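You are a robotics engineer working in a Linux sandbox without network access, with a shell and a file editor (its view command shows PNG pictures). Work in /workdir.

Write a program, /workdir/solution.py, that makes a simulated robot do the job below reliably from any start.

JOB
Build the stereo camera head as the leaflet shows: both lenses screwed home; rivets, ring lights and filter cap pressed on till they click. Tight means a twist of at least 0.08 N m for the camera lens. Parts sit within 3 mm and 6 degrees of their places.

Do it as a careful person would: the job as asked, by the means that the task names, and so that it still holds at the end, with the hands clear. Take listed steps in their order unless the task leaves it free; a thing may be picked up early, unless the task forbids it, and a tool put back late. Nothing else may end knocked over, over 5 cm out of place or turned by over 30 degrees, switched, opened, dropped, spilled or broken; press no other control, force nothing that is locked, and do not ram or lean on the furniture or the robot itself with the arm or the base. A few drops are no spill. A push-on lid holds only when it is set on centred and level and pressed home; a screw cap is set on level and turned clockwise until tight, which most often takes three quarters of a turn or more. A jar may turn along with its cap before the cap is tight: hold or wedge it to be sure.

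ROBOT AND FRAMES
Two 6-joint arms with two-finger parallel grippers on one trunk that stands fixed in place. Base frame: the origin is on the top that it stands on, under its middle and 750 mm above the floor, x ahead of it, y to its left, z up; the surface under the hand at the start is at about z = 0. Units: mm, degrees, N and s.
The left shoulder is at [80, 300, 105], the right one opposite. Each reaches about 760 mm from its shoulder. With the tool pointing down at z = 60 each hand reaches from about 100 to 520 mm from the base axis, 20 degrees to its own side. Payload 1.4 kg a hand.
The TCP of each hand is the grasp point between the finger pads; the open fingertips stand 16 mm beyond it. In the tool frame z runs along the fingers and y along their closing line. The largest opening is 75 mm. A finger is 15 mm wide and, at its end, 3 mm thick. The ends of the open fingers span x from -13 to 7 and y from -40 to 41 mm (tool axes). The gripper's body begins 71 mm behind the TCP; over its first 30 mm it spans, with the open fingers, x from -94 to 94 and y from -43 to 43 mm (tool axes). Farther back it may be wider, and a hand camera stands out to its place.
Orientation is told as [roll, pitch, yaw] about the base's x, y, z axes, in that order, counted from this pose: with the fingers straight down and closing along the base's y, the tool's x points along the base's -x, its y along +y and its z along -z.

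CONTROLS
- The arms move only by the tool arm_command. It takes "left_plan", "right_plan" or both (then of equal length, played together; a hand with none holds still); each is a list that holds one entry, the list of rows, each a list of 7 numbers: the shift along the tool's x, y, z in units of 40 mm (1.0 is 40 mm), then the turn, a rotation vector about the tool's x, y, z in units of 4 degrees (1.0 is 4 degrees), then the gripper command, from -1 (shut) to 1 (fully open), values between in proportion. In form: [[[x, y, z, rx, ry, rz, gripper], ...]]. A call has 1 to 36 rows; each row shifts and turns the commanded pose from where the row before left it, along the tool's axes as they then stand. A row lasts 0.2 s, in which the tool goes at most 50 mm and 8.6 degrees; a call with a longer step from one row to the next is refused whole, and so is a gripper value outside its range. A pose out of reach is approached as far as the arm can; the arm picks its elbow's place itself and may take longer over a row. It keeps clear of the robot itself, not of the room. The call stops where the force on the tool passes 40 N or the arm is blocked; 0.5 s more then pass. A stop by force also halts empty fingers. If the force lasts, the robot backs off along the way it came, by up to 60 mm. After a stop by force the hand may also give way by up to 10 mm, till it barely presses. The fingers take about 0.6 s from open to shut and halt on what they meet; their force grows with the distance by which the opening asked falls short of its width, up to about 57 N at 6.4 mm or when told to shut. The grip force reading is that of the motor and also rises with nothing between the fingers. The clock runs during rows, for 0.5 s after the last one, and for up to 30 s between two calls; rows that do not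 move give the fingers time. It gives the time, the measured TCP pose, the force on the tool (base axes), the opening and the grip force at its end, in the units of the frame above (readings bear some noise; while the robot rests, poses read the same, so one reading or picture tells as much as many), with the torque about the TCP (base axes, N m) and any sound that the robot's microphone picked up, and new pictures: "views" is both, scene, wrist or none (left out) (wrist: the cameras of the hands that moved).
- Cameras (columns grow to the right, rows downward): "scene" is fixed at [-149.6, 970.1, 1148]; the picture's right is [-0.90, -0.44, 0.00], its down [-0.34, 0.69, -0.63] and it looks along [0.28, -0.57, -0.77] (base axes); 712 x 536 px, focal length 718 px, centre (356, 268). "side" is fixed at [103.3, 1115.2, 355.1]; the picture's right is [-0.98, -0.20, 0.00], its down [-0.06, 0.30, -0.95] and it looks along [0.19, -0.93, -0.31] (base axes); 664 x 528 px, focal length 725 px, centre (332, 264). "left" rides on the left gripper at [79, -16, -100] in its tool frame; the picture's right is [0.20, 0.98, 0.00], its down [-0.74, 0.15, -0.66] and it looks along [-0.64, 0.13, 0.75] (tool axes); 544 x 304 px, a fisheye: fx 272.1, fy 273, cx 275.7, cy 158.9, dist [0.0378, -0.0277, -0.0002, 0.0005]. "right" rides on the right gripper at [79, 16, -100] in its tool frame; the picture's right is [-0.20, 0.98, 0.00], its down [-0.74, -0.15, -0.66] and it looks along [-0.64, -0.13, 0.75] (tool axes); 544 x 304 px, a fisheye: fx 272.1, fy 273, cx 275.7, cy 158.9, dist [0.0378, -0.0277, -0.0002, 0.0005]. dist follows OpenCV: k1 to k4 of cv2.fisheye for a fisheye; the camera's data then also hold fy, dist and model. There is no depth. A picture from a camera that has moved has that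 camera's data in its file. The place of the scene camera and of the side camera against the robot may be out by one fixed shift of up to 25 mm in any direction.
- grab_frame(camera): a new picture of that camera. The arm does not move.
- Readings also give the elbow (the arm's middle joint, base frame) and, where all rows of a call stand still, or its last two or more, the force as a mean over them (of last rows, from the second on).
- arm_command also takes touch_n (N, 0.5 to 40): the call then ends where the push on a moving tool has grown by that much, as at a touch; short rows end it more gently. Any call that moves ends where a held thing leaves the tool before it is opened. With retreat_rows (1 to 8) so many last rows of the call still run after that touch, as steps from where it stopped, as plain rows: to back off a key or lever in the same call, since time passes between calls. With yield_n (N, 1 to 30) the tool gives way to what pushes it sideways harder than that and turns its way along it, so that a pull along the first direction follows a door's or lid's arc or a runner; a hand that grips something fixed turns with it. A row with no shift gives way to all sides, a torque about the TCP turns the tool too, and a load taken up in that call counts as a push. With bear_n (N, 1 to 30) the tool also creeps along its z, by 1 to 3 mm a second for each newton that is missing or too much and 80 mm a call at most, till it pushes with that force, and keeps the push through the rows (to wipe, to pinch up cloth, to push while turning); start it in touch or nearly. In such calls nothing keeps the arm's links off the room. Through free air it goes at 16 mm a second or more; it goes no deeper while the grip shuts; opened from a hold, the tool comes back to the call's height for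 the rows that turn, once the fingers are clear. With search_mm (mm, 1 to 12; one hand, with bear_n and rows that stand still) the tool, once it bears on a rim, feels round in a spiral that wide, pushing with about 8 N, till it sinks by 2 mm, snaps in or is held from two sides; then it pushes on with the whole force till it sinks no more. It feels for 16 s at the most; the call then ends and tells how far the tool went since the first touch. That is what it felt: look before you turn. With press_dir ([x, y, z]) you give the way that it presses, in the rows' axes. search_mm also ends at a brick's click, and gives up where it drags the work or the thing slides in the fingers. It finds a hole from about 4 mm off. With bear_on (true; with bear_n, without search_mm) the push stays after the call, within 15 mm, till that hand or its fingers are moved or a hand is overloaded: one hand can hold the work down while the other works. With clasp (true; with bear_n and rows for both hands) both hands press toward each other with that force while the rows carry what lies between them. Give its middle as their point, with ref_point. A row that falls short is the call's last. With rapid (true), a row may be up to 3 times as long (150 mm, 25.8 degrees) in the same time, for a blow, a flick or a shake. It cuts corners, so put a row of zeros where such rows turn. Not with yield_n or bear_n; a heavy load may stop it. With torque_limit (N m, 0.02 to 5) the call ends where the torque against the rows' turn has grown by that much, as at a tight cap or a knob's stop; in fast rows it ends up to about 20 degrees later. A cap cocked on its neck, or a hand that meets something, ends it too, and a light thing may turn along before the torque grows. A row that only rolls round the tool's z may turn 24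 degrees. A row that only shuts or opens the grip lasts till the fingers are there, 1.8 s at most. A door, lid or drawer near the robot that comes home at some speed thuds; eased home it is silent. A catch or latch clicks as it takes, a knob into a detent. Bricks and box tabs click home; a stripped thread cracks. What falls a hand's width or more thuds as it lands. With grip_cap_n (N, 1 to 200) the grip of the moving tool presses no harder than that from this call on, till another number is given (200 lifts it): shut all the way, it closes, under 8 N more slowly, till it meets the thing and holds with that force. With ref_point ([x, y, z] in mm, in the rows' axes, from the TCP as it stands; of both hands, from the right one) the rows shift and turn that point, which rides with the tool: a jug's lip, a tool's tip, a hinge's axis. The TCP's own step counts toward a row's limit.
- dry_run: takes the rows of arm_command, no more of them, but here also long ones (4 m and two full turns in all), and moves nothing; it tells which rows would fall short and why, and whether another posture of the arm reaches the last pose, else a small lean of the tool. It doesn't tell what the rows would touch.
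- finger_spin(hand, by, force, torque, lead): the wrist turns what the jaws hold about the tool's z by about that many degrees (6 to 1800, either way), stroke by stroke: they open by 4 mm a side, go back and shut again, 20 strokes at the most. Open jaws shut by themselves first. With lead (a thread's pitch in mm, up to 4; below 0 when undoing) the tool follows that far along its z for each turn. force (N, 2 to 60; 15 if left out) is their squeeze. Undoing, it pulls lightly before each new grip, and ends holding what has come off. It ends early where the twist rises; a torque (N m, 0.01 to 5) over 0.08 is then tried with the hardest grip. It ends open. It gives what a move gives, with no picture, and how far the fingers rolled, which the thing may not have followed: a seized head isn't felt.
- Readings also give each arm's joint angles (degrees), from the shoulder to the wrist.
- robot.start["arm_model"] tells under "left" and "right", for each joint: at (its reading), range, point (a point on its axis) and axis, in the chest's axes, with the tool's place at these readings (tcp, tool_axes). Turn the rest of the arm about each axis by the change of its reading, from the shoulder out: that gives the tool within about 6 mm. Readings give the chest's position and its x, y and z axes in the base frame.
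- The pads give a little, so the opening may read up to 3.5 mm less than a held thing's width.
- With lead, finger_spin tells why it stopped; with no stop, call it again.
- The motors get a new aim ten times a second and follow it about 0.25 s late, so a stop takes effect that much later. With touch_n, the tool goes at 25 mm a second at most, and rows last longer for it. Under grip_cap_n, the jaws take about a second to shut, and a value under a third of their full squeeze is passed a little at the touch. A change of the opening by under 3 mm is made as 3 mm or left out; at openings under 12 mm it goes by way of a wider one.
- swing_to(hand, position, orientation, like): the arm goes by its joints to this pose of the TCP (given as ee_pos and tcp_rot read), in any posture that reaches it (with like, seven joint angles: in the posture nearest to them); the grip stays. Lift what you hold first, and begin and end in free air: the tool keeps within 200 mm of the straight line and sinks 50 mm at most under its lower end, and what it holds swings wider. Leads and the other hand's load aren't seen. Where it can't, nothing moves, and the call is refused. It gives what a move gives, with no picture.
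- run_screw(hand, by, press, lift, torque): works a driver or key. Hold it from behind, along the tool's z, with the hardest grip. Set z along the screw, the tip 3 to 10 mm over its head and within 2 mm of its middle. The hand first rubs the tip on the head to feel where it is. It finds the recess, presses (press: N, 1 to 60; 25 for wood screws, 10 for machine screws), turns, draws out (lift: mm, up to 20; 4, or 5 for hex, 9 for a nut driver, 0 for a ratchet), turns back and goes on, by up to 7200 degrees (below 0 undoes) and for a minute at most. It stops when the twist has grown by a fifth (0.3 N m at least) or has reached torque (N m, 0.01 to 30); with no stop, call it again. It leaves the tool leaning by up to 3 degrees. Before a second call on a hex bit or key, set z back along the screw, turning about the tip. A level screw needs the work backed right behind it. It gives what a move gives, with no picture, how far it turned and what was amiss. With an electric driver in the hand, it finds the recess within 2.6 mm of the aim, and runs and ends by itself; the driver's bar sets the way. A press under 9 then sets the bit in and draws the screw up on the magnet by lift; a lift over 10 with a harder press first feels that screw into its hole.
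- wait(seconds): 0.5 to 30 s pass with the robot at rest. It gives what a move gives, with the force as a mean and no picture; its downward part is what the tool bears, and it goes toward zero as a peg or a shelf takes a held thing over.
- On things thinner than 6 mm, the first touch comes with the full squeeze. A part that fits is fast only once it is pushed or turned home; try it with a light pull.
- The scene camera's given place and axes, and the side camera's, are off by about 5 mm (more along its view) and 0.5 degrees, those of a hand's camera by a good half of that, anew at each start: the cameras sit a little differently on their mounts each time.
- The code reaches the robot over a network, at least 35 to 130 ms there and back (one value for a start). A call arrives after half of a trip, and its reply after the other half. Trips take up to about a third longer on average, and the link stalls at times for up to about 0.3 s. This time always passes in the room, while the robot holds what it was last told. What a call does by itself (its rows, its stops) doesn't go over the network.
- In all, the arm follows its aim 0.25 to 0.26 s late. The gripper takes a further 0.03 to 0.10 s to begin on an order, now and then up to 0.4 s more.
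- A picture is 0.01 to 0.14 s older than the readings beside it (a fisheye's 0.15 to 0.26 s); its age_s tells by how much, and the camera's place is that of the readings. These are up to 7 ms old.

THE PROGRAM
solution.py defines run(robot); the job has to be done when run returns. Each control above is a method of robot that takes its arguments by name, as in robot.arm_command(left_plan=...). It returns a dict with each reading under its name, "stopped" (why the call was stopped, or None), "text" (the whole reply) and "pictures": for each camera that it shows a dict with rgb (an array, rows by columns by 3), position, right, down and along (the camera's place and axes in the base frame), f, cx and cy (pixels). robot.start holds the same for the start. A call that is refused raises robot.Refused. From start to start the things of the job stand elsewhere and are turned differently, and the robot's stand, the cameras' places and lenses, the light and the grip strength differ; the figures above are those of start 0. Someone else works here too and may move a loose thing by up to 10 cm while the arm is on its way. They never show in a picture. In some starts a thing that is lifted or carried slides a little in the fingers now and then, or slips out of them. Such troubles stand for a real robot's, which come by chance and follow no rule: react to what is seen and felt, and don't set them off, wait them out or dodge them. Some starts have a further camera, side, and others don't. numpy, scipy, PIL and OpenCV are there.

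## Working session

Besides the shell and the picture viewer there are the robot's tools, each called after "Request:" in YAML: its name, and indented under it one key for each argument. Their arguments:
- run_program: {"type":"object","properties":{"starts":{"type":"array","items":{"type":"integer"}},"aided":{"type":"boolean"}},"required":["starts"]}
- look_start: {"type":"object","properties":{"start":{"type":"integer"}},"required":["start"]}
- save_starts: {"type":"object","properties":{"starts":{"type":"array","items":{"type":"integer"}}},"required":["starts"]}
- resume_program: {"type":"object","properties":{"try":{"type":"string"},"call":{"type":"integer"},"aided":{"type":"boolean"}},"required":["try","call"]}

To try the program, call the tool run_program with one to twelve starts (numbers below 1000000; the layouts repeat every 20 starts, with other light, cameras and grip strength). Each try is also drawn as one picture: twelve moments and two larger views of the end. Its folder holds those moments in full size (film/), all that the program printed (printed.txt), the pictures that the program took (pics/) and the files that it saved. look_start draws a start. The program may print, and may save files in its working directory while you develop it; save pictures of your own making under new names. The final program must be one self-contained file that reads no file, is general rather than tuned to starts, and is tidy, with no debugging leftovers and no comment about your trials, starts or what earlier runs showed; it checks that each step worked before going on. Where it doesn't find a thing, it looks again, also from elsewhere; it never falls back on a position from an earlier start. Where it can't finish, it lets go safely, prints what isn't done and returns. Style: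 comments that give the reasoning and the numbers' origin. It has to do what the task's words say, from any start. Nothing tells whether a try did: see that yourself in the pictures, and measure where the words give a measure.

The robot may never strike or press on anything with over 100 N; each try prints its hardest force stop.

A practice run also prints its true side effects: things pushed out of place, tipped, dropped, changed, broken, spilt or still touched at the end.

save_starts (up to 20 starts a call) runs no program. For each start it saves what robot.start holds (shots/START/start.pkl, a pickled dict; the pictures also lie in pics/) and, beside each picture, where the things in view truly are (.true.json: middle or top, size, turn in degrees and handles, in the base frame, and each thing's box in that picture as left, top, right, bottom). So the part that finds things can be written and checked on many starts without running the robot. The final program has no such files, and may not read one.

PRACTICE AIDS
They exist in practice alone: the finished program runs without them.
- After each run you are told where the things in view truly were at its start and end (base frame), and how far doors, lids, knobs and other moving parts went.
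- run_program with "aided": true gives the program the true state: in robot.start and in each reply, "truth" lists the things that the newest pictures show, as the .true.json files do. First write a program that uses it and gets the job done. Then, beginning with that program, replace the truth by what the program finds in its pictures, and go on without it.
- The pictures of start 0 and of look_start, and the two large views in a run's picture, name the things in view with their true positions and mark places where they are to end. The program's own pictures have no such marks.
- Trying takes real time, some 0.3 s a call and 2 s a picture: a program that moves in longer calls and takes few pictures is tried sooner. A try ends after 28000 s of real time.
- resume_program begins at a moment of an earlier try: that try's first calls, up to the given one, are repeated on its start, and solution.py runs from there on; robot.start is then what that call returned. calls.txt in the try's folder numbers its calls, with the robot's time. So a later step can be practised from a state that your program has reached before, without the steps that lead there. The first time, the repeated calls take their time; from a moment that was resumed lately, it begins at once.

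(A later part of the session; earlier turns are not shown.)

```bash
cd /workdir; cat src/a_geom.py src/b_shape.py src/c_view.py
```

```text
import copy
import math

import cv2
import numpy as np
from scipy.spatial import ConvexHull
from scipy.spatial.transform import Rotation

# ---------------------------------------------------------------------------------------------
# Poses are 4 x 4 matrices in mm. A "twist" is a shift in mm and a turn in degrees.
# ---------------------------------------------------------------------------------------------

FINGERS_DOWN = np.diag([-1.0, 1.0, -1.0])   # the tool's axes at roll = pitch = yaw = 0
UP = np.array([0.0, 0.0, 1.0])


def turn(vector):
    """Rotation matrix of a rotation vector in degrees."""
    return cv2.Rodrigues(np.radians(np.asarray(vector, float)))[0]


def turn_of(R):
    """Rotation vector in degrees of a rotation matrix."""
    return np.degrees(Rotation.from_matrix(R).as_rotvec())


def frame(p=(0, 0, 0), R=np.eye(3)):
    T = np.eye(4)
    T[:3, :3], T[:3, 3] = R, p
    return T


def flat(x=0.0, y=0.0, z=0.0, yaw=0.0):
    return frame((x, y, z), turn((0, 0, yaw)))


def inv(T):
    return frame(-T[:3, :3].T @ T[:3, 3], T[:3, :3].T)


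def apply(T, points):
    return np.asarray(points, float) @ T[:3, :3].T + T[:3, 3]


def moved(T, twist):
    """T shifted along and turned about the outer frame's axes, round its own origin."""
    return frame(T[:3, 3] + twist[:3], turn(twist[3:]) @ T[:3, :3])


def gap(A, B):
    """The twist that takes A to B."""
    return np.r_[B[:3, 3] - A[:3, 3], turn_of(B[:3, :3] @ A[:3, :3].T)]


def raised(T, dz):
    return frame(T[:3, 3] + dz * UP, T[:3, :3])


def wrap(angle, period=360.0):
    return (angle + period / 2) % period - period / 2


def yaw_of(T):
    """Heading of a thing or of the tool; the y axis serves for both."""
    return math.degrees(math.atan2(-T[0, 1], T[1, 1]))


def tilt_of(T):
    return math.degrees(math.acos(np.clip(T[2, 2], -1, 1)))


def norm(v):
    return float(np.linalg.norm(v))


def tool_down(p, yaw, pitch=0.0):
    """Tool pose with the fingers down; a pitch below 0 swings them away from the camera."""
    return frame(p, turn((0, 0, yaw)) @ turn((0, pitch, 0)) @ FINGERS_DOWN)


# ---------------------------------------------------------------------------------------------
# Shapes. Every part is a stack of upright prisms with holes; the fingers are convex hulls.
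# An edge is cut into pieces of a few mm, and each piece is looked at in SUB places.
# ---------------------------------------------------------------------------------------------

SUB = 4
PIECE = 4.0


def line_pieces(a, b, count=None):
    """Points and tangents, pieces x SUB x 3 each, of the straight edge from a to b."""
    a, b = np.asarray(a, float), np.asarray(b, float)
    count = count or max(1, round(norm(b - a) / PIECE))
    share = (np.arange(count * SUB).reshape(count, SUB, 1) + 0.5) / (count * SUB)
    points = a + share * (b - a)
    return points, np.broadcast_to((b - a) / norm(b - a), points.shape)


class Circle:
    def __init__(self, diameter, x=0.0, y=0.0):
        self.r, self.c = diameter / 2, np.array([x, y], float)

    def holds(self, p):
        return ((p[..., :2] - self.c) ** 2).sum(-1) < self.r ** 2

    def span(self, o, d):
        """From which t to which t the rays o + t d run inside."""
        o, d = o[:2] - self.c, d[:, :2]
        a, b = (d * d).sum(1) + 1e-12, d @ o
        half = np.sqrt(np.maximum(b * b - a * (o @ o - self.r ** 2), 0))
        return (-b - half) / a, (-b + half) / a

    def rim(self, z):
        count = max(8, round(2 * np.pi * self.r / PIECE))
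        a = (np.arange(count * SUB).reshape(count, SUB) + 0.5) * 2 * np.pi / (count * SUB)
        x, y, zero = np.cos(a), np.sin(a), 0 * a
        return [(np.stack([self.c[0] + self.r * x, self.c[1] + self.r * y, zero + z], -1),
                 np.stack([-y, x, zero], -1))]

    def corners(self):
        return []

    def flanks(self, eye):
        """Where the outline of the round side runs as seen from the eye."""
        v = eye[:2] - self.c
        if norm(v) < 1.05 * self.r:
            return []
        a, b = math.atan2(v[1], v[0]), math.acos(self.r / norm(v))
        return [self.c + self.r * np.array([math.cos(a + s), math.sin(a + s)]) for s in (b, -b)]


class Rectangle:
    def __init__(self, length, width, x=0.0, y=0.0):
        self.h, self.c = np.array([length, width], float) / 2, np.array([x, y], float)

    def holds(self, p):
        return (np.abs(p[..., :2] - self.c) < self.h).all(-1)

    def span(self, o, d):
        d = np.where(np.abs(d[:, :2]) < 1e-9, 1e-9, d[:, :2])
        a, b = (self.c - self.h - o[:2]) / d, (self.c + self.h - o[:2]) / d
        return np.minimum(a, b).max(1), np.maximum(a, b).min(1)

    def rim(self, z):
        c = self.corners()
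        return [line_pieces(np.r_[c[i - 1], z], np.r_[c[i], z]) for i in range(4)]

    def corners(self):
        return self.c + self.h * np.array([[1, 1], [-1, 1], [-1, -1], [1, -1]])


class Prism:
    """An outline drawn up from one height to another. weight says how far its edges are trusted."""

    def __init__(self, outline, foot, top, holes=(), weight=1.0):
        self.outline, self.foot, self.top, self.holes, self.weight = outline, foot, top, holes, weight

    def holds(self, p):
        inside = (p[..., 2] > self.foot) & (p[..., 2] < self.top) & self.outline.holds(p)
        for hole in self.holes:
            inside &= ~hole.holds(p)
        return inside

    def crossed(self, o, d, end):
        """How much of each ray, from t = 0 to end, lies in the material."""
        dz = np.where(np.abs(d[:, 2]) < 1e-9, 1e-9, d[:, 2])
        a, b = (self.foot - o[2]) / dz, (self.top - o[2]) / dz
        near, far = self.outline.span(o, d)
        near = np.maximum(np.maximum(near, np.minimum(a, b)), 0)
        far = np.minimum(np.minimum(far, np.maximum(a, b)), end)
        length = np.maximum(far - near, 0)
        for hole in self.holes:
            a, b = hole.span(o, d)
            length = length - np.maximum(np.minimum(b, far) - np.maximum(a, near), 0)
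        return length

    def shifted(self, offset):
        def carry(shape):
            other = copy.copy(shape)
            other.c = shape.c + offset[:2]
            return other
        return Prism(carry(self.outline), self.foot + offset[2], self.top + offset[2],
                     [carry(h) for h in self.holes], self.weight)


class Hull:
    """A convex solid round given points. It only hides things."""

    def __init__(self, points):
        self.planes = np.unique(ConvexHull(points).equations.round(6), axis=0)

    def crossed(self, o, d, end):
        slope, out = d @ self.planes[:, :3].T, self.planes[:, :3] @ o + self.planes[:, 3]
        t = -out / np.where(np.abs(slope) < 1e-9, 1e-9, slope)
        near = np.where(slope <= -1e-9, t, 0).max(1)
        far = np.where(slope > -1e-9, t, np.inf).min(1)
        return np.maximum(np.minimum(far, end) - np.maximum(near, 0), 0)


def hidden(solids, eye, points):
    """Which points the solids hide from the eye; the last 0.7 mm of a ray may graze its own edge."""
    d = points - eye
    reach = np.linalg.norm(d, axis=1)
    d = d / reach[:, None]
    covered = np.zeros(len(points), bool)
    for solid in solids:
        covered |= solid.crossed(eye, d, reach - 0.7) > 0.02
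    return covered


class Body:
    """Prisms that move as one, with the edges that a picture can show of them."""

    def __init__(self, prisms):
        self.prisms = list(prisms)
        edges = []
        for prism in self.prisms:
            for shape in (prism.outline, *prism.holes) if prism.weight else ():
                runs = shape.rim(prism.top) + shape.rim(prism.foot)
                runs += [line_pieces(np.r_[c, prism.foot], np.r_[c, prism.top]) for c in shape.corners()]
                edges += [(p, t, np.full(len(p), prism.weight)) for p, t in runs]
        points, tangents, weights = (np.concatenate(part) for part in zip(*edges))
        # Probe the four quadrants round each piece: one full is a ridge, three a groove (its
        # shade is soft, so it counts less), two or four a seam that no picture shows.
        t = tangents[:, 1]
        across = np.where(np.abs(t[:, 2:]) > 0.5, [1.0, 0, 0], np.cross(t, UP))
        over = np.cross(t, across)
        full = 0
        for a in (-0.1, 0.1):
            for b in (-0.1, 0.1):
                probe = points[:, 1] + a * across + b * over
                full = full + np.any([prism.holds(probe) for prism in self.prisms], axis=0)
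        keep = full % 2 == 1
        self.edges = points[keep], tangents[keep], (weights * np.where(full == 3, 0.3, 1))[keep]

    def seen_from(self, eye):
        """Points, tangents and weights of the pieces that the body itself doesn't hide."""
        edges = [self.edges]
        for prism in self.prisms:
            if prism.weight and isinstance(prism.outline, Circle):
                for c in prism.outline.flanks(eye):
                    p, t = line_pieces(np.r_[c, prism.foot], np.r_[c, prism.top])
                    edges.append((p, t, np.full(len(p), prism.weight)))
        points, tangents, weights = (np.concatenate(part) for part in zip(*edges))
        shown = ~hidden(self.prisms, eye, points[:, ::SUB - 1].reshape(-1, 3)).reshape(-1, 2).any(1)
        return points[shown], tangents[shown], weights[shown]


class Fingers:
    """Both fingers in the tool's frame, as the hand camera's pictures show them: wedges 13 mm wide
    and 2.8 mm thick at the tip, with an upright front and a back that slopes away from the camera."""

    TIP = 16.0
    LEVELS = [(TIP, -7.0, 2.8, 2.8), (-10.7, -30.7, 7.5, 5.0), (-52.0, -68.0, 24.3, 14.0), (-66.0, -68.0, 25.5, 14.0)]
    FRONT = 5.9     # LEVELS: z, x of the back, thickness at the front and at the back

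    def __init__(self, opening, margin=0.0):
        self.prisms, runs = [], []
        for side in (1, -1):
            def at(x, y, z):
                return np.array([x, side * (opening / 2 + y), z])
            rings = [[at(self.FRONT + margin, -margin, z), at(self.FRONT + margin, front + margin, z),
                      at(back - margin, -margin, z), at(back - margin, rear + margin, z)]
                     for z, back, front, rear in self.LEVELS]
            for corner in rings[0]:
                corner[2] += margin
            self.prisms += [Hull(rings[0] + rings[1]), Hull(rings[1] + rings[2] + rings[3])]
            tip, knee, root = rings[:3]
            runs += [line_pieces(tip[0], tip[1]), line_pieces(tip[0], tip[2]), line_pieces(tip[1], knee[1]),
                     line_pieces(knee[1], (2 * root[1] + knee[1]) / 3), line_pieces(tip[2], knee[2])]
        points, tangents = (np.concatenate(part) for part in zip(*runs))
        self.edges = points, tangents, np.ones(len(points))

    def seen_from(self, eye):
        return self.edges


# ---------------------------------------------------------------------------------------------
# Pictures, and the fit of a body's edges to them.
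# ---------------------------------------------------------------------------------------------

GRAIN = 1.6             # a step of fewer grey levels per pixel than this may be the picture's grain
WAYS = 8                # directions of edges that the search tells apart
BLURS = (6, 3, 1.5)     # pixels by which an edge may be missed in the search's three rounds


def step_size(slope):
    """Size of a change of colour. Hue counts double: shade and gloss hardly alter it."""
    grey = slope.mean(-1, keepdims=True)
    return np.sqrt(grey[..., 0] ** 2 + 4 * ((slope - grey) ** 2).mean(-1))


class View:
    """One picture. camera is the camera's pose (x right, y down, z along) in the working frame."""

    def __init__(self, picture, camera=None):
        self.rgb = picture["rgb"].astype(np.float32)
        self.height, self.width = self.rgb.shape[:2]
        self.f = np.array([picture["f"], picture.get("fy", picture["f"])])
        self.c = np.array([picture["cx"], picture["cy"]])
        self.dist = picture.get("dist")
        if camera is None:
            axes = np.c_[picture["right"], picture["down"], picture["along"]]
            camera = frame(picture["position"], Rotation.from_matrix(axes).as_matrix())
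        self.camera = camera
        self.blind = np.zeros((self.height, self.width), bool)
        self.maps = None
        self.covers = []    # (solids, their pose in the camera's frame) that stand in front of things

    def pixels(self, p):
        """Where points given in the camera's frame show."""
        if self.dist is None:
            return p[..., :2] / np.maximum(p[..., 2:], 1e-3) * self.f + self.c
        r = np.hypot(p[..., 0], p[..., 1]) + 1e-9
        a = np.minimum(np.arctan2(r, p[..., 2]), 1.45)
        k, s = self.dist, a * a
        bent = a * (1 + s * (k[0] + s * (k[1] + s * (k[2] + s * k[3]))))
        return p[..., :2] * (bent / r)[..., None] * self.f + self.c

    def project(self, points):
        return self.pixels(apply(inv(self.camera), points))

    def rays(self, uv):
        """Unit rays in the camera's frame."""
        m = (np.asarray(uv, float) - self.c) / self.f
        if self.dist is None:
            d = np.concatenate([m, np.ones(m.shape[:-1] + (1,))], -1)
            return d / np.linalg.norm(d, axis=-1, keepdims=True)
        bent = np.linalg.norm(m, axis=-1, keepdims=True) + 1e-9
        k, a = self.dist, bent
        for _ in range(6):
            s = a * a
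            a = bent / (1 + s * (k[0] + s * (k[1] + s * (k[2] + s * k[3]))))
        return np.concatenate([m / bent * np.sin(a), np.cos(a)], -1)

    def on_plane(self, uv, z):
        d = self.rays(uv) @ self.camera[:3, :3].T
        return self.camera[:3, 3] + d * (z - self.camera[2, 3]) / np.minimum(d[..., 2:], -1e-3)

    def inside(self, uv, margin=3):
        ok = (uv > margin).all(-1) & (uv[..., 0] < self.width - 1 - margin) & (uv[..., 1] < self.height - 1 - margin)
        at = np.where(ok[..., None], uv + 0.5, 0).astype(int)
        return ok & ~self.blind[at[..., 1], at[..., 0]]

    def sample(self, uv, image=None):
        flat_uv = uv.reshape(-1, uv.shape[-2], 2).astype(np.float32)
        values = cv2.remap(self.rgb if image is None else image, flat_uv, None, cv2.INTER_LINEAR,
                           borderMode=cv2.BORDER_REPLICATE)
        return values.reshape(uv.shape[:-1] + values.shape[2:])

    def outline(self, body, T, others=()):
        """The pieces of a body at pose T that this picture shows: points, tangents and weights."""
        to_camera = inv(self.camera) @ T
        points, tangents, weights = body.seen_from(inv(to_camera)[:3, 3])
        keep = self.inside(self.pixels(apply(to_camera, points))).all(1)
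        points, tangents, weights = points[keep], tangents[keep], weights[keep]
        for solids, pose in self.covers + [(b.prisms, inv(self.camera) @ P) for b, P in others]:
            ends = apply(inv(pose) @ to_camera, points[:, ::SUB - 1].reshape(-1, 3))
            keep = ~hidden(solids, inv(pose)[:3, 3], ends).reshape(-1, 2).any(1)
            points, tangents, weights = points[keep], tangents[keep], weights[keep]
        return points, tangents, weights

    def traces(self, T, points, tangents):
        """Pixels and unit normals of edge points of a body at pose T."""
        to_camera = inv(self.camera) @ T
        uv = self.pixels(apply(to_camera, points))
        along = self.pixels(apply(to_camera, points + 0.1 * tangents)) - uv
        along /= np.linalg.norm(along, axis=-1, keepdims=True) + 1e-9
        return uv, along[..., ::-1] * [-1, 1]

    def steps(self, uv, normals, reach):
        """How sharply the colour changes across each piece, at offsets of half a pixel out to reach."""
        offsets = np.arange(-reach - 1.5, reach + 1.6, 0.5)
        profile = self.sample(uv[:, :, None] + normals[:, :, None] * offsets[:, None]).mean(1)
        slope = (profile[:, 4:] + profile[:, 3:-1] - profile[:, 1:-3] - profile[:, :-4]) / 3
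        return offsets[2:-2], step_size(slope)

    def edge_maps(self):
        """For each blur and direction: how clearly an edge runs that way near each pixel, 0 to 1."""
        if self.maps is None:
            smooth = cv2.GaussianBlur(self.rgb, (0, 0), 0.9)
            dx, dy = (cv2.Sobel(smooth, cv2.CV_32F, k, 1 - k, scale=1 / 8) for k in (1, 0))
            xx, yy = step_size(dx) ** 2, step_size(dy) ** 2
            xy = (step_size(dx + dy) ** 2 - xx - yy) / 2
            size = np.sqrt(xx + yy)
            clear = np.maximum(size - 1.0, 0) / (size + 3.0)
            sharp = []
            for a in np.arange(WAYS) * np.pi / WAYS:
                c, s = math.cos(a), math.sin(a)
                sharp.append(clear * ((c * c * xx + 2 * c * s * xy + s * s * yy) / (xx + yy + 1e-6)) ** 3)
            self.maps = []
            for blur in BLURS:
                reach = np.ones((2 * int(blur / 2) + 1,) * 2, np.uint8)
                self.maps.append(np.array([cv2.GaussianBlur(cv2.dilate(m, reach), (0, 0), blur / 3) for m in sharp]))
        return self.maps


def nearest_steps(view, uv, normals, reach):
    """For each piece the offset in pixels of the likeliest edge, and its strength (0 for none)."""
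    offsets, step = view.steps(uv, normals, reach)
    middle = step[:, 1:-1]
    peak = (middle >= step[:, :-2]) & (middle > step[:, 2:]) & (middle > GRAIN)
    merit = np.where(peak, np.sqrt(middle) * np.exp(-0.5 * (offsets[1:-1] / (0.7 * reach)) ** 2), 0)
    k, rows = merit.argmax(1) + 1, np.arange(len(uv))
    a, b, c = step[rows, k - 1], step[rows, k], step[rows, k + 1]
    offset = offsets[k] + 0.25 * (a - c) / np.minimum(a - 2 * b + c, -1e-6)
    found = merit.max(1) > 0
    return np.where(found, offset, 0), np.where(found, b, 0)


class Fit:
    """A body's pose as a picture shows it. share: how much of the edges looked for was found.
    information and pull are the picture's own evidence: the curvature and slope of its cost."""

    def __init__(self, pose, share=0.0, count=0, information=np.zeros((6, 6)), pull=np.zeros(6)):
        self.pose, self.share, self.count, self.information, self.pull = pose, share, count, information, pull


def spread(shift, rise, tilt, yaw):
    """Covariance of a twist from its standard deviations in mm and degrees."""
    return np.diag(np.square([shift, shift, rise, tilt, tilt, yaw], dtype=float))


def pixel_slopes(view, T, points):
    """How the pixels of a body's points go with a twist of the body."""
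    uv = view.project(apply(T, points))
    return np.stack([(view.project(apply(moved(T, 0.01 * e), points)) - uv) / 0.01 for e in np.eye(6)], -1)


def refine(view, body, T, doubt, others=(), reaches=(3, 2, 2, 1.5), prior=None):
    """Draw a body's edges onto the picture's. doubt: covariance of its pose round prior."""
    prior = T if prior is None else prior
    stiffness = np.linalg.inv(doubt)
    for turn_no, reach in enumerate(reaches):
        if turn_no % 2 == 0:
            points, tangents, weights = view.outline(body, T, others)
            if len(points) < 6:
                return Fit(T)
            shifts = pixel_slopes(view, T, points.mean(1))
        uv, normals = view.traces(T, points, tangents)
        slopes = np.einsum("nk,nkj->nj", normals.mean(1), shifts)
        offset, strength = nearest_steps(view, uv, normals, reach)
        # A clear edge is placed to 0.5 px, counting what its neighbours share; a faint one worse.
        trust = weights * strength ** 2 / (strength ** 2 + 4.0 ** 2) / 0.5 ** 2
        pull, twist = gap(T, prior), np.zeros(6)
        for width in (1.0, 0.6, 0.4, 0.4):
            w = trust / (1 + ((offset - slopes @ twist) / (width * reach)) ** 2) ** 2
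            information = slopes.T @ (slopes * w[:, None])
            twist = np.linalg.solve(information + stiffness, slopes.T @ (w * offset) + stiffness @ pull)
        T = moved(T, twist)
    agree = strength / (strength + 1.0) * np.exp(-0.5 * ((offset - slopes @ twist) / 0.7) ** 2)
    return Fit(T, float(agree @ weights / weights.sum()), len(points), information, stiffness @ gap(prior, T))


def search(view, body, T, doubt, others=(), tries=3):
    """Find a body that may lie many pixels from T: try poses at random within the doubt, breed the
    best against ever sharper edge maps, and refine the few that differ."""
    points, tangents, weights = view.outline(body, T, others)
    if len(points) < 8:
        return Fit(T)
    random = np.random.default_rng(0)
    some = random.permutation(np.flatnonzero(weights >= 0.5 * weights.max()))[:160]
    uv, normals = (a[:, 1] for a in view.traces(T, points[some], tangents[some]))
    shifts = pixel_slopes(view, T, points[some, 1])
    slopes = np.einsum("nk,nkj->nj", normals, shifts)
    metric, stiffness = slopes.T @ slopes / len(some), np.linalg.inv(doubt)
    way = np.round(np.arctan2(normals[:, 1], normals[:, 0]) * WAYS / np.pi).astype(int) % WAYS
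    twists = random.multivariate_normal(np.zeros(6), 1.3 * doubt, 3000)
    for level, (blur, keep) in enumerate(zip(BLURS, (40, 24, 24))):
        at = (uv + np.tensordot(twists, shifts, (1, 2)) + 0.5).astype(int)
        merit = view.edge_maps()[level][way, at[..., 1].clip(0, view.height - 1), at[..., 0].clip(0, view.width - 1)]
        merit = merit.mean(1) - 0.002 * ((twists @ stiffness) * twists).sum(1)
        best = []
        for twist in twists[np.argsort(-merit)[:600]]:
            # Near copies of a better pose would crowd out the other candidates.
            if len(best) < keep and all((twist - b) @ metric @ (twist - b) > (0.7 * blur) ** 2 for b in best):
                best.append(twist)
        step = np.linalg.inv(stiffness + metric / (0.45 * blur) ** 2)
        twists = (np.array(best)[:, None] + random.multivariate_normal(np.zeros(6), step, 60)).reshape(-1, 6)
    fits = [refine(view, body, moved(T, twist), doubt, others, prior=T) for twist in best[:tries]]
    return max(fits, key=lambda f: f.share * min(1, f.count / (0.6 * len(points)))
               - 0.002 * gap(T, f.pose) @ stiffness @ gap(T, f.pose))
```

```bash
cd /workdir; cat src/d_parts.py src/e_belief.py
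```

```text
# ---------------------------------------------------------------------------------------------
# The kit, measured in close pictures. Each part's origin is the middle of its underside.
# ---------------------------------------------------------------------------------------------

CORNERS = [(a * 90.6, b * 32.5) for a in (1, -1) for b in (1, -1)]     # of the rivets
LENS_X = 50.0           # either lens's axis; the pins stand 16.5 mm to both sides of it
FLOOR_Z, SOCKET_Z, STANDOFF_Z, PIN_Z, WALL_Z = 18.3, 25.9, 25.8, 39.9, 42.0
BOARD_T, MOUNT_H, PLATE_T, PROJECTOR_H, LENS_H = 2.4, 26.0, 3.5, 42.0, 32.0


class Kind:
    """A sort of thing. grips: places for the TCP, with the heading of the tool, in its own frame.
    width: what the fingers close on. period: the turn after which it looks the same (0: round).
    rests: heights at which it is laid out."""

    def __init__(self, name, prisms, size, period, rests, width=0.0, grips=()):
        self.name, self.body, self.size, self.period, self.rests = name, Body(prisms), size, period, rests
        self.width, self.grips = width, grips
        self.height = max(prism.top for prism in prisms)


def pin_holes():
    return [Circle(5.2, x, 0) for x in (16.5, -16.5)]


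HOUSING = Kind(
    "housing",
    [Prism(Rectangle(200, 86), 0, FLOOR_Z), Prism(Rectangle(200, 86), FLOOR_Z, WALL_Z, [Rectangle(194.6, 80.6)]),
     Prism(Rectangle(27, 27), FLOOR_Z, SOCKET_Z, [Rectangle(21.5, 21.5)])]
    + [Prism(Rectangle(15, 15, np.sign(x) * 89.8, np.sign(y) * 32.8), FLOOR_Z, WALL_Z - 0.05, [Circle(6.5, x, y)])
       for x, y in CORNERS]
    + [Prism(Circle(diameter, side * LENS_X + x, 0), foot, top) for side in (1, -1) for x in (16.5, -16.5)
       for diameter, foot, top in ((8.55, FLOOR_Z, STANDOFF_Z), (3.0, STANDOFF_Z, PIN_Z))],
    size=200, period=180, rests=[0], width=2.7, grips=[((0, 41.6, 41), 0), ((0, -41.6, 41), 0)])
TRAY = Kind(
    "tray", [Prism(Rectangle(209, 239), 0, 4), Prism(Rectangle(209, 239), 4, 11.5, [Rectangle(204, 234)])],
    size=150, period=180, rests=[0])
# Boards and mounts are held by their ends: a pin that meets one then can't swing it in the fingers.
BOARD = Kind(
    "sensor board",
    [Prism(Rectangle(44, 36), 0, BOARD_T, pin_holes()), Prism(Rectangle(10, 8), BOARD_T, BOARD_T + 0.15)],
    size=44, period=180, rests=[16], width=44, grips=[((0, 0, 12), 90)])
MOUNT = Kind(
    "lens mount",
    [Prism(Rectangle(42, 30), 0, 11.7, pin_holes() + [Circle(16.4)]), Prism(Circle(27), 11.7, MOUNT_H, [Circle(16.4)])],
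    size=42, period=180, rests=[4], width=42, grips=[((0, 0, 18.5), 90)])
PROJECTOR = Kind(
    "dot projector",
    [Prism(Rectangle(20, 20), 0, 21.3), Prism(Circle(13.7), 21.3, 40), Prism(Circle(8.8), 40, PROJECTOR_H)],
    size=30, period=90, rests=[4], width=20, grips=[((0, 0, 26.5), 0), ((0, 0, 26.5), 90)])
PLATE = Kind(
    "face plate",
    [Prism(Rectangle(200, 86), 0, PLATE_T, [Circle(28.4, LENS_X, 0), Circle(28.4, -LENS_X, 0), Circle(15.3)]
           + [Circle(7.15, x, y) for x, y in CORNERS])]
    + [Prism(Rectangle(44, 5.6, 0, y), PLATE_T, 19.1) for y in (40.1, -40.1)],
    size=200, period=180, rests=[18], width=5.6, grips=[((0, 40.1, 22), 0), ((0, -40.1, 22), 0)])
RIVET = Kind(
    "rivet", [Prism(Circle(15), 16, 29), Prism(Circle(6), 0, 16, weight=0)],
    size=15, period=0, rests=[6], width=15, grips=[((0, 0, 34.5), 0)])
LENS = Kind(
    "lens", [Prism(Circle(24.4), 6, 12), Prism(Circle(26.5), 12, 27.3), Prism(Circle(24), 27.3, LENS_H - 0.2),
             Prism(Circle(18.2), LENS_H - 0.2, LENS_H)],
    size=25, period=0, rests=[6], width=26.5, grips=[((0, 0, 31), 0)])
CAP = Kind("filter cap", [Prism(Circle(23), 0, 14.6)], size=23, period=0, rests=[4], width=23, grips=[((0, 0, 19), 0)])
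RING = Kind("ring light", [Prism(Circle(47.8), 0, 11.7, [Circle(28.1)])],
            size=48, period=0, rests=[4], width=47.8, grips=[((0, 0, 18.5), 0)])


# ---------------------------------------------------------------------------------------------
# What is believed of the room: one Kalman filter holds the poses of the things and the errors
# of the arms' readings. Every fit of a thing in a hand camera's picture corrects both.
# ---------------------------------------------------------------------------------------------

class Thing:
    """A part. local is its pose in the room, or in the frame of the tool or housing that holds it."""

    def __init__(self, kind, pose):
        self.kind, self.body, self.local, self.holder, self.slot = kind, kind.body, pose, None, None

    @property
    def pose(self):
        return self.holder.pose @ self.local if self.holder else self.local

    def correct(self, twist):
        self.local = moved(self.local, twist)


def lever(offset):
    """Turns a twist about one point into the twist about another that lies at this offset."""
    x, y, z = np.radians(offset)
    A = np.eye(6)
    A[:3, 3:] = [[0, z, -y], [-z, 0, x], [y, -x, 0]]
    return A


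def both(R):
    """Turns the axes of a twist."""
    return np.kron(np.eye(2), R)


class Belief:
    def __init__(self):
        self.members, self.covariance = [], np.zeros((0, 0))

    def reset(self, member, doubt):
        """Know this much of an arm or a thing, and nothing of its ties to the others."""
        if member.slot is None:
            member.slot = slice(len(self.covariance), len(self.covariance) + len(doubt))
            self.members.append(member)
            self.covariance = np.pad(self.covariance, (0, len(doubt)))
        self.covariance[member.slot], self.covariance[:, member.slot] = 0, 0
        self.loosen(member, doubt)

    def loosen(self, member, doubt):
        self.covariance[member.slot, member.slot] += doubt

    def fade(self, member, keep, doubt):
        """Keep only a share of what is known; the rest falls back to the given doubt."""
        self.covariance[member.slot] *= keep[:, None]
        self.covariance[:, member.slot] *= keep
        self.loosen(member, doubt * (1 - keep ** 2))

    def link(self, arm, thing):
        """How the thing's pose, as the arm's camera sees it, hangs on the filter's state."""
        H = np.zeros((6, len(self.covariance)))
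        H[:, thing.slot] = both(thing.holder.pose[:3, :3]) if thing.holder else np.eye(6)
        if isinstance(thing.holder, Thing):
            H[:, thing.holder.slot] = lever(thing.pose[:3, 3] - thing.holder.pose[:3, 3])
        if thing.holder is not arm:
            H[:, arm.slot] = -lever(thing.pose[:3, 3] - arm.pose[:3, 3]) @ arm.error_slopes()
        return H

    def doubt(self, arm, thing):
        H = self.link(arm, thing)
        return H @ self.covariance @ H.T + spread(0.1, 0.1, 0.05, 0.05)

    def learn(self, arm, thing, fit):
        # However many edges agree, blur and the model's own faults leave 0.1 mm, and a quarter
        # of a pixel in the apparent size, which tells the distance and the tilt.
        sight = fit.pose[:3, 3] - arm.camera[:3, 3]
        slant = 0.1 + 10 / thing.kind.size
        floor = spread(0.1, 0.1, slant, slant)
        floor[:3, :3] += np.outer(sight, sight) * (0.25 * norm(sight) / (272 * thing.kind.size)) ** 2
        H, P = self.link(arm, thing), self.covariance
        gain = P @ H.T @ np.linalg.inv(np.eye(6) + fit.information @ (H @ P @ H.T + floor))
        change = gain @ (fit.information @ gap(thing.pose, fit.pose) + fit.pull)
        P = P - gain @ fit.information @ H @ P
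        self.covariance = (P + P.T) / 2
        for member in self.members:
            member.correct(change[member.slot])
```

```bash
cd /workdir; cat src/f_arm.py src/h_job.py
```

```text
# ---------------------------------------------------------------------------------------------
# The arms. Paths are planned in joint angles, so that each joint's friction can be allowed for.
# ---------------------------------------------------------------------------------------------

JOINTS = [0, 1, 3, 4, 5, 6]     # the third of the seven readings stands for no joint
STICK = np.array([0.3, 0.55, 0.55, 0.55, 0.42, 0.45])   # degrees by which a moving joint trails its aim
# Errors of the readings: six joint zeros (degrees), the tool's length, and a rest of play and
# bending (a twist) that is new in every posture.
ERRORS = np.diag(np.square([1.2, 1.5, 1.5, 3.5, 2.5, 1.5, 4.0, 0.8, 0.8, 0.8, 0.25, 0.25, 0.25]))
RACK_ROW = 256          # below this row a hand camera sees only its own gripper
WIDEST = 75.0


class Setback(Exception):
    """A step did not work out."""


class Chain:
    """An arm's kinematics as its readings have it."""

    def __init__(self, start, side):
        model, chest = start["arm_model"][side], np.array(start["chest position"])
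        self.at, self.range = np.array(model["at"])[JOINTS], np.array(model["range"])[JOINTS]
        self.points = np.array(model["point"])[JOINTS] + chest
        self.axes = np.array(model["axis"], float)[JOINTS]
        self.axes /= np.linalg.norm(self.axes, axis=1, keepdims=True)
        axes = Rotation.from_matrix(np.array(model["tool_axes"]).T).as_matrix()
        self.tool = frame(np.array(model["tcp"]) + chest, axes)

    def forward(self, q):
        """The tool's pose, and its twist for a degree of each joint."""
        T, axes, points = np.eye(4), [], []
        for axis, point, angle in zip(self.axes, self.points, q - self.at):
            axes.append(T[:3, :3] @ axis)
            points.append(apply(T, point))
            R = turn(axis * angle)
            T = T @ frame(point - R @ point, R)
        T = T @ self.tool
        return T, np.vstack([np.radians(np.cross(axes, T[:3, 3] - np.array(points))).T, np.transpose(axes)])

    def solve(self, T, q):
        """The joint angles near q that give this pose, or None."""
        q = np.array(q, float)
        for _ in range(40):
            now, slopes = self.forward(q)
            miss = gap(now, T)
            if np.abs(miss).max() < 2e-3:
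                return np.r_[q[:5], wrap(q[5])]
            step = np.linalg.solve(slopes.T @ slopes + 1e-4 * np.eye(6), slopes.T @ miss)
            q += step * min(1, 20 / np.abs(step).max())
        return None

    def room(self, q):
        """Degrees to the nearest joint stop."""
        return -90.0 if q is None else min((q - self.range[:, 0]).min(), (self.range[:, 1] - q).min())


class Arm:
    """q is what the joints read, aim the pose last commanded; pose is where the tool truly is."""

    def __init__(self, robot, side, belief):
        self.robot, self.side, self.belief, self.slot = robot, side, belief, None
        self.chain = Chain(robot.start, side)
        self.base = self.chain.points[0, :2]
        self.errors, self.q = np.zeros(13), self.chain.at
        belief.reset(self, ERRORS)
        self.take(robot.start)
        self.aim, self.aim_known, self.last_look = self.reading, False, self.reading
        self.stick, self.sag, self.way = STICK.copy(), np.zeros(6), np.zeros(6)
        self.opening, self.held = WIDEST, None
        picture = robot.start["pictures"][side]
        self.mount = inv(self.reading) @ View(picture).camera

    # -- where the tool is

    def take(self, reply):
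        turned = Rotation.from_euler("xyz", reply[self.side + "_tcp_rot"], degrees=True).as_matrix()
        self.reply, self.reading = reply, frame(reply[self.side + "_ee_pos"], turned @ FINGERS_DOWN)
        self.q = self.chain.solve(self.reading, np.array(reply[self.side + "_joint angles"])[JOINTS])
        self.width = reply[self.side + "_grip_width"]
        self.pose = self.place(self.q)

    def place(self, q):
        return moved(self.chain.forward(q + self.errors[:6])[0] @ frame((0, 0, self.errors[6])), self.errors[7:])

    def joints(self, T, near=None):
        """What the joints must read for the tool to be truly at T; None if nothing will do."""
        if near is None:
            q = np.array([0.0, 10, 100, 70, 90, 0])
            ahead = self.chain.forward(q)[1][5]     # which way the first and last joints turn the tool
            q[0], q[5] = self.bearing(T) * ahead[0], wrap(yaw_of(T) - self.bearing(T)) * ahead[5]
        else:
            q = near + self.errors[:6]
        q = self.chain.solve(moved(T, -self.errors[7:]) @ frame((0, 0, -self.errors[6])), q)
        return None if q is None else q - self.errors[:6]

    def bearing(self, T):
        return math.degrees(math.atan2(T[1, 3] - self.base[1], T[0, 3] - self.base[0]))

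    def room(self, T):
        return self.chain.room(self.joints(T))

    def error_slopes(self):
        return np.c_[self.chain.forward(self.q + self.errors[:6])[1], np.r_[self.pose[:3, 2], 0, 0, 0], np.eye(6)]

    def correct(self, change):
        self.errors = self.errors + change
        self.pose = self.place(self.q)

    @property
    def camera(self):
        return self.pose @ self.mount

    def look(self):
        """A new picture. The farther the arm has come, the less its last play and bending hold."""
        way = gap(self.last_look, self.reading)
        keep = np.r_[np.ones(7), np.full(6, 0.85 * math.exp(-(norm(way[:3]) + 2 * norm(way[3:])) / 150))]
        self.belief.fade(self, keep, ERRORS)
        self.correct(self.errors * (keep - 1))
        self.last_look = self.reading
        view = View(self.robot.grab_frame(camera=self.side)["pictures"][self.side], self.camera)
        view.blind[RACK_ROW:] = True
        view.covers = [(Fingers(self.width, 0.8).prisms, inv(self.mount))]
        return view

    def find_mount(self):
        """The camera sits some mm off its told place; the open fingers in its picture tell how."""
        view = self.look()
        view.covers = []
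        fit = search(view, Fingers(self.width), self.pose, spread(2.5, 2.5, 0.3, 0.3))
        return fit.share, inv(fit.pose) @ self.camera

    # -- moving

    def command(self, rows, **options):
        """Send rows of shift and turn (mm, degrees), each with the opening (mm)."""
        plan = [[*(row[:3] / 40).tolist(), *(row[3:6] / 4).tolist(), float(row[6] / 37.5 - 1)] for row in np.array(rows)]
        self.take(self.robot.arm_command(**{self.side + "_plan": [plan]}, **options))
        if self.reply["stopped"] or "bear_n" in options:
            self.aim, self.aim_known, self.way = self.reading, False, np.zeros(6)
        return self.reply

    def still(self, count):
        return [np.r_[np.zeros(6), self.opening]] * count

    def play(self, path, free=True, rest=2, **options):
        """Run through joint angles, a row each, leading every joint by what it will trail.
        In free air the miss at the end teaches how much that is."""
        rows, last = [], self.q
        for q in path:
            self.way = np.clip(self.way + (q - last) / 0.25, -1, 1)
            aim = self.chain.forward(q + self.sag + self.way * self.stick)[0]
            step = gap(self.aim, aim)
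            count = math.ceil(max(norm(step[:3]) / 48, norm(step[3:]) / 8.4, 1))    # the limits of a row
            start = self.aim
            for k in range(1, count + 1):
                aim = moved(start, step * k / count)
                change = inv(self.aim) @ aim
                rows.append(np.r_[change[:3, 3], turn_of(change[:3, :3]), self.opening])
                self.aim = aim
            last = q
        rows += self.still(rest)
        for first in range(0, len(rows), 36):
            if self.command(rows[first:first + 36], **options)["stopped"]:
                if free:
                    raise Setback(f"the {self.side} arm was stopped: {self.reply['stopped']}")
                return
        if free:
            miss = np.clip(last - self.q, -1.5, 1.5) * (np.abs(self.way) == 1)
            self.sag = self.sag + 0.35 * miss
            self.stick = np.clip(self.stick + 0.2 * miss * self.way, 0.1, 1.3)

    def line(self, T, speed=120.0, start=None):
        """Joint angles along a straight way to T that starts and ends softly (speed in mm/s)."""
        q = self.q if start is None else start
        origin = self.place(q)
        way, path = gap(origin, T), []
        count = math.ceil(max(norm(way[:3]) / speed, norm(way[3:]) / 25, 0.2) / 0.2)
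        for k in range(1, count + 1):
            q = self.joints(moved(origin, way * (1 - math.cos(math.pi * k / count)) / 2), q)
            if self.chain.room(q) < 0:
                raise Setback(f"the {self.side} arm can't reach {T[:3, 3].round()}")
            path.append(q)
        return path

    def sweep(self, q, start):
        """Joint angles from start to q, all joints together."""
        way = gap(self.place(start), self.place(q))
        count = math.ceil(max(norm(way[:3]) / 28, np.abs(q - start).max() / 6, norm(way[3:]) / 5, 1))
        return [start + (q - start) * (1 - math.cos(math.pi * k / count)) / 2 for k in range(1, count + 1)]

    def leaning(self, T):
        """T, or where the wrist's stop forbids it, T with the fingers swung outward."""
        outward = turn((0, 0, self.bearing(T))) @ [0, -1.0, 0]
        for lean in range(0, 41, 4):
            leant = moved(T, np.r_[0, 0, 0, lean * outward])
            if self.room(leant) > 2:
                return leant
        raise Setback(f"the {self.side} arm can't reach {T[:3, 3].round()}")

    def move(self, T, speed=120.0):
        self.play(self.line(T, speed))

    def travel(self, T, height):
        """Go to T over everything: straight up until the TCP is at this height, across, and down."""
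        over = self.leaning(raised(T, max(height - T[2, 3], 0)))
        path = [self.q]
        if self.pose[2, 3] < height - 3:
            path += self.line(self.leaning(raised(self.pose, height - self.pose[2, 3])))
        if not self.aim_known:
            self.play(path, free=False, rest=0)
            self.swing(self.q)
            path = [self.q]
        path += self.sweep(self.joints(over), path[-1])
        self.play(path[1:] + self.line(self.leaning(T), start=path[-1]))

    def swing(self, q):
        """The rows are steps from a commanded pose that no reading tells; this sets it outright."""
        aim = self.chain.forward(q)[0]
        angles = Rotation.from_matrix(aim[:3, :3] @ FINGERS_DOWN).as_euler("xyz", degrees=True)
        try:
            self.take(self.robot.swing_to(hand=self.side, position=aim[:3, 3].tolist(), orientation=angles.tolist()))
        except self.robot.Refused:
            return
        self.aim, self.aim_known, self.way = aim, True, np.zeros(6)

    def run_up(self, q, point):
        """Joint angles about 9 mm over q, with every joint well outside its sticking band."""
        T = self.place(q)
        slopes = (lever(apply(T, point) - T[:3, 3]) @ self.chain.forward(q)[1])[:3]
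        random = np.random.default_rng(0)
        steps = random.uniform(1.1, 2.2, (3000, 6)) * random.choice([-1, 1], (3000, 6))
        steps[:, 1] = np.abs(steps[:, 1]) * np.sign(slopes[2, 1])   # the shoulder comes down last
        cost = np.linalg.norm((steps @ slopes.T - 9 * UP) * [1, 1, 0.5], axis=1)
        inside = ((q + steps > self.chain.range[:, 0] + 1) & (q + steps < self.chain.range[:, 1] - 1)).all(1)
        return steps[np.argmin(cost + 10 * ~inside)]

    def settle(self, T, point, within, tries=6):
        """Bring a point of the tool to its place for the pose T. Sticking joints move in jerks of
        a mm or more, but after a soft run-up they land within about 0.35 mm: so try and try again."""
        q = self.joints(T, self.q)
        if self.chain.room(q) < 0:
            raise Setback(f"the {self.side} arm can't reach {T[:3, 3].round()}")
        back = self.run_up(q, point)
        for _ in range(tries):
            self.play(self.line(self.place(q + back)) + [q + back * (1 - k / 6) ** 2 for k in range(7)])
            miss = apply(self.pose, point) - apply(T, point)
            if norm(miss[:2]) < within and abs(miss[2]) < 1.0:
                break

    def grip(self, opening, **options):
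        self.opening = float(np.clip(opening, 0, WIDEST))
        self.command(self.still(3), **options)


# ---------------------------------------------------------------------------------------------
# The job.
# ---------------------------------------------------------------------------------------------

CLEAR = 108.0       # height of the TCP on its way: a held part then passes over the tallest thing
HOVER = 2.0         # a part waits this far over its hole while its aim is checked


class Job:
    def __init__(self, robot):
        self.robot, self.belief, self.things = robot, Belief(), []
        self.left, self.right = Arm(robot, "left", self.belief), Arm(robot, "right", self.belief)
        self.work = None

    def add(self, kind, pose, doubt):
        thing = Thing(kind, pose)
        self.belief.reset(thing, doubt)
        self.things.append(thing)
        return thing

    def hand_over(self, thing, holder, doubt, pose=None):
        """From now on the thing rides with this tool or housing, or (None) lies in the room."""
        pose = thing.pose if pose is None else pose
        axes = both(holder.pose[:3, :3].T) if holder else np.eye(6)
        thing.local, thing.holder = inv(holder.pose) @ pose if holder else pose, holder
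        self.belief.reset(thing, axes @ doubt @ axes.T)

    def sight(self, arm, view, thing):
        view.camera = arm.camera
        T, doubt = thing.pose, self.belief.doubt(arm, thing)
        others = [(t.body, t.pose) for t in self.things
                  if t is not thing and t.kind is not TRAY and norm(t.pose[:3, 3] - T[:3, 3]) < 160]
        points = view.outline(thing.body, T, others)[0]
        if len(points) < 10:
            return None
        slopes = pixel_slopes(view, T, points[::5, 1])
        blur = math.sqrt(np.einsum("nki,ij,nkj->", slopes, doubt, slopes) / len(slopes))
        fit = refine(view, thing.body, T, 2 * doubt, others) if blur < 2.5 else Fit(T)
        if fit.share < 0.6:
            fit = max(fit, search(view, thing.body, T, 2 * doubt, others), key=lambda f: f.share)
        log(f'   {thing.kind.name} blur {blur:.1f} share {fit.share:.2f} n {fit.count}', gap(T, fit.pose))  # DEV
        if fit.share < 0.45:
            return False
        self.belief.learn(arm, thing, fit)
        return True

    def observe(self, arm, *things):
        view = arm.look()
        seen = [self.sight(arm, view, thing) for thing in things]
        snap(self, arm, view, things)  # DEV
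        return seen

    def grasps(self, arm, thing, pitch=0.0):
        """Poses of the tool in the thing's frame that would hold it."""
        period = thing.kind.period or 15
        return [flat(yaw=a) @ tool_down(p, heading + flip, pitch) for p, heading in thing.kind.grips
                for a in ((0,) if thing.kind.period else range(0, 180, period)) for flip in (0, 180)]

    def twist_of(self, arm, T):
        return abs(wrap(yaw_of(T) - arm.bearing(T)))

    def pick(self, arm, thing, grasp, force=200):
        kind = thing.kind
        near = [t for t in self.things if t is not thing and not t.holder and t.kind is not TRAY
                and norm(t.pose[:3, 3] - thing.pose[:3, 3]) < 110]
        arm.opening = min(kind.width + 16, WIDEST)
        arm.travel(raised(thing.pose @ grasp, 45), CLEAR)
        self.observe(arm, thing, *near)
        arm.move(raised(thing.pose @ grasp, 14))
        self.observe(arm, thing, *near)
        arm.settle(thing.pose @ grasp, (0, 0, 12), 0.8, 3)
        self.observe(arm, thing, *near)
        log('at grasp', gap(grasp, inv(thing.pose) @ arm.pose))  # DEV
        doubt = self.belief.doubt(arm, thing)
        arm.grip(0, grip_cap_n=force)
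        log('gripped', arm.width, arm.reply[arm.side + '_gripper_force'])  # DEV
        self.hand_over(thing, arm, doubt + spread(0.7, 0.5, 1.0, 1.5))
        arm.held = thing

    def seat_for(self, arm, part, seat):
        """Of the seat's turns that look alike, the one that suits the wrist best."""
        turns = [flat(yaw=a) for a in range(0, 360, part.kind.period or 10)]
        def ease(turned):
            T = seat @ turned @ inv(part.local)
            return min(arm.room(raised(T, 25)), 6) * 30 - self.twist_of(arm, T)
        return max(turns, key=ease)

    def fitted(self):
        return [t for t in self.things if t.holder is self.work]

    def present(self, arm, part, seat, entry, within):
        """Line a held part up HOVER over its entry and dip it in. seat: gives its pose when home."""
        arm.travel(raised(seat() @ inv(part.local), entry + 18), CLEAR)
        self.observe(arm, self.work, part, *self.fitted())
        for attempt in range(6):
            point = part.local[:3, 3]
            dip = (lever(part.pose[:3, 3] - arm.pose[:3, 3]) @ arm.chain.forward(arm.q)[1])[:3, 1]
            goal = frame(raised(seat(), entry)[:3, 3] + HOVER * dip / dip[2], seat()[:3, :3])
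            arm.settle(goal @ inv(part.local), point, within, 3)
            self.observe(arm, self.work, part, *self.fitted())
            miss = gap(raised(seat(), entry), part.pose)
            aside = miss[:2] - miss[2] * dip[:2] / dip[2]
            log('hover', aside, miss)  # DEV
            if norm(aside) < within and 0.5 < miss[2] < 3.5:
                break
        q = arm.q.copy()
        arm.play([q - np.eye(6)[1] * k * (miss[2] + 3) / dip[2] / 4 for k in range(1, 5)], free=False)
        self.belief.loosen(self.work, spread(0.5, 0, 0, 0.3))
        self.belief.loosen(part, spread(0.3, 0.3, 1, 0.5))
        self.observe(arm, self.work, part, *self.fitted())
        log('dipped', arm.q - q, gap(raised(seat(), entry), part.pose), arm.reply[arm.side + '_mean force'])  # DEV

    def lower(self, arm, part, seat, beyond=2.0):
        arm.play(arm.line(raised(seat(), -beyond) @ inv(part.local), 12), free=False)
        self.belief.loosen(self.work, spread(0.7, 0, 0, 0.5))
        self.belief.loosen(part, spread(0.3, 0.3, 1, 0.5))
        self.observe(arm, self.work, part, *self.fitted())
        log('lowered', gap(seat(), part.pose), arm.reply[arm.side + '_mean force'], arm.reply['stopped'])  # DEV

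    def release(self, arm, holder, pose):
        part, arm.held = arm.held, None
        arm.grip(min(part.kind.width + 10, WIDEST))
        self.hand_over(part, holder, spread(0.6, 0.4, 0.5, 1.5), pose)
        arm.move(raised(arm.pose, 25), 60)

    def install(self, arm, part, local, entry, within, grasp):
        self.pick(arm, part, grasp)
        arm.move(raised(arm.pose, 30), 60)
        self.observe(arm, part)
        log('in hand', gap(inv(grasp), part.local))  # DEV
        local = local @ self.seat_for(arm, part, self.work.pose @ local)
        def seat():
            return self.work.pose @ local
        self.present(arm, part, seat, entry, within)
        self.lower(arm, part, seat)
        self.release(arm, self.work, seat())
        self.observe(arm, self.work, *self.fitted())
        log('PLACED', part.kind.name, gap(local, part.local))  # DEV
```

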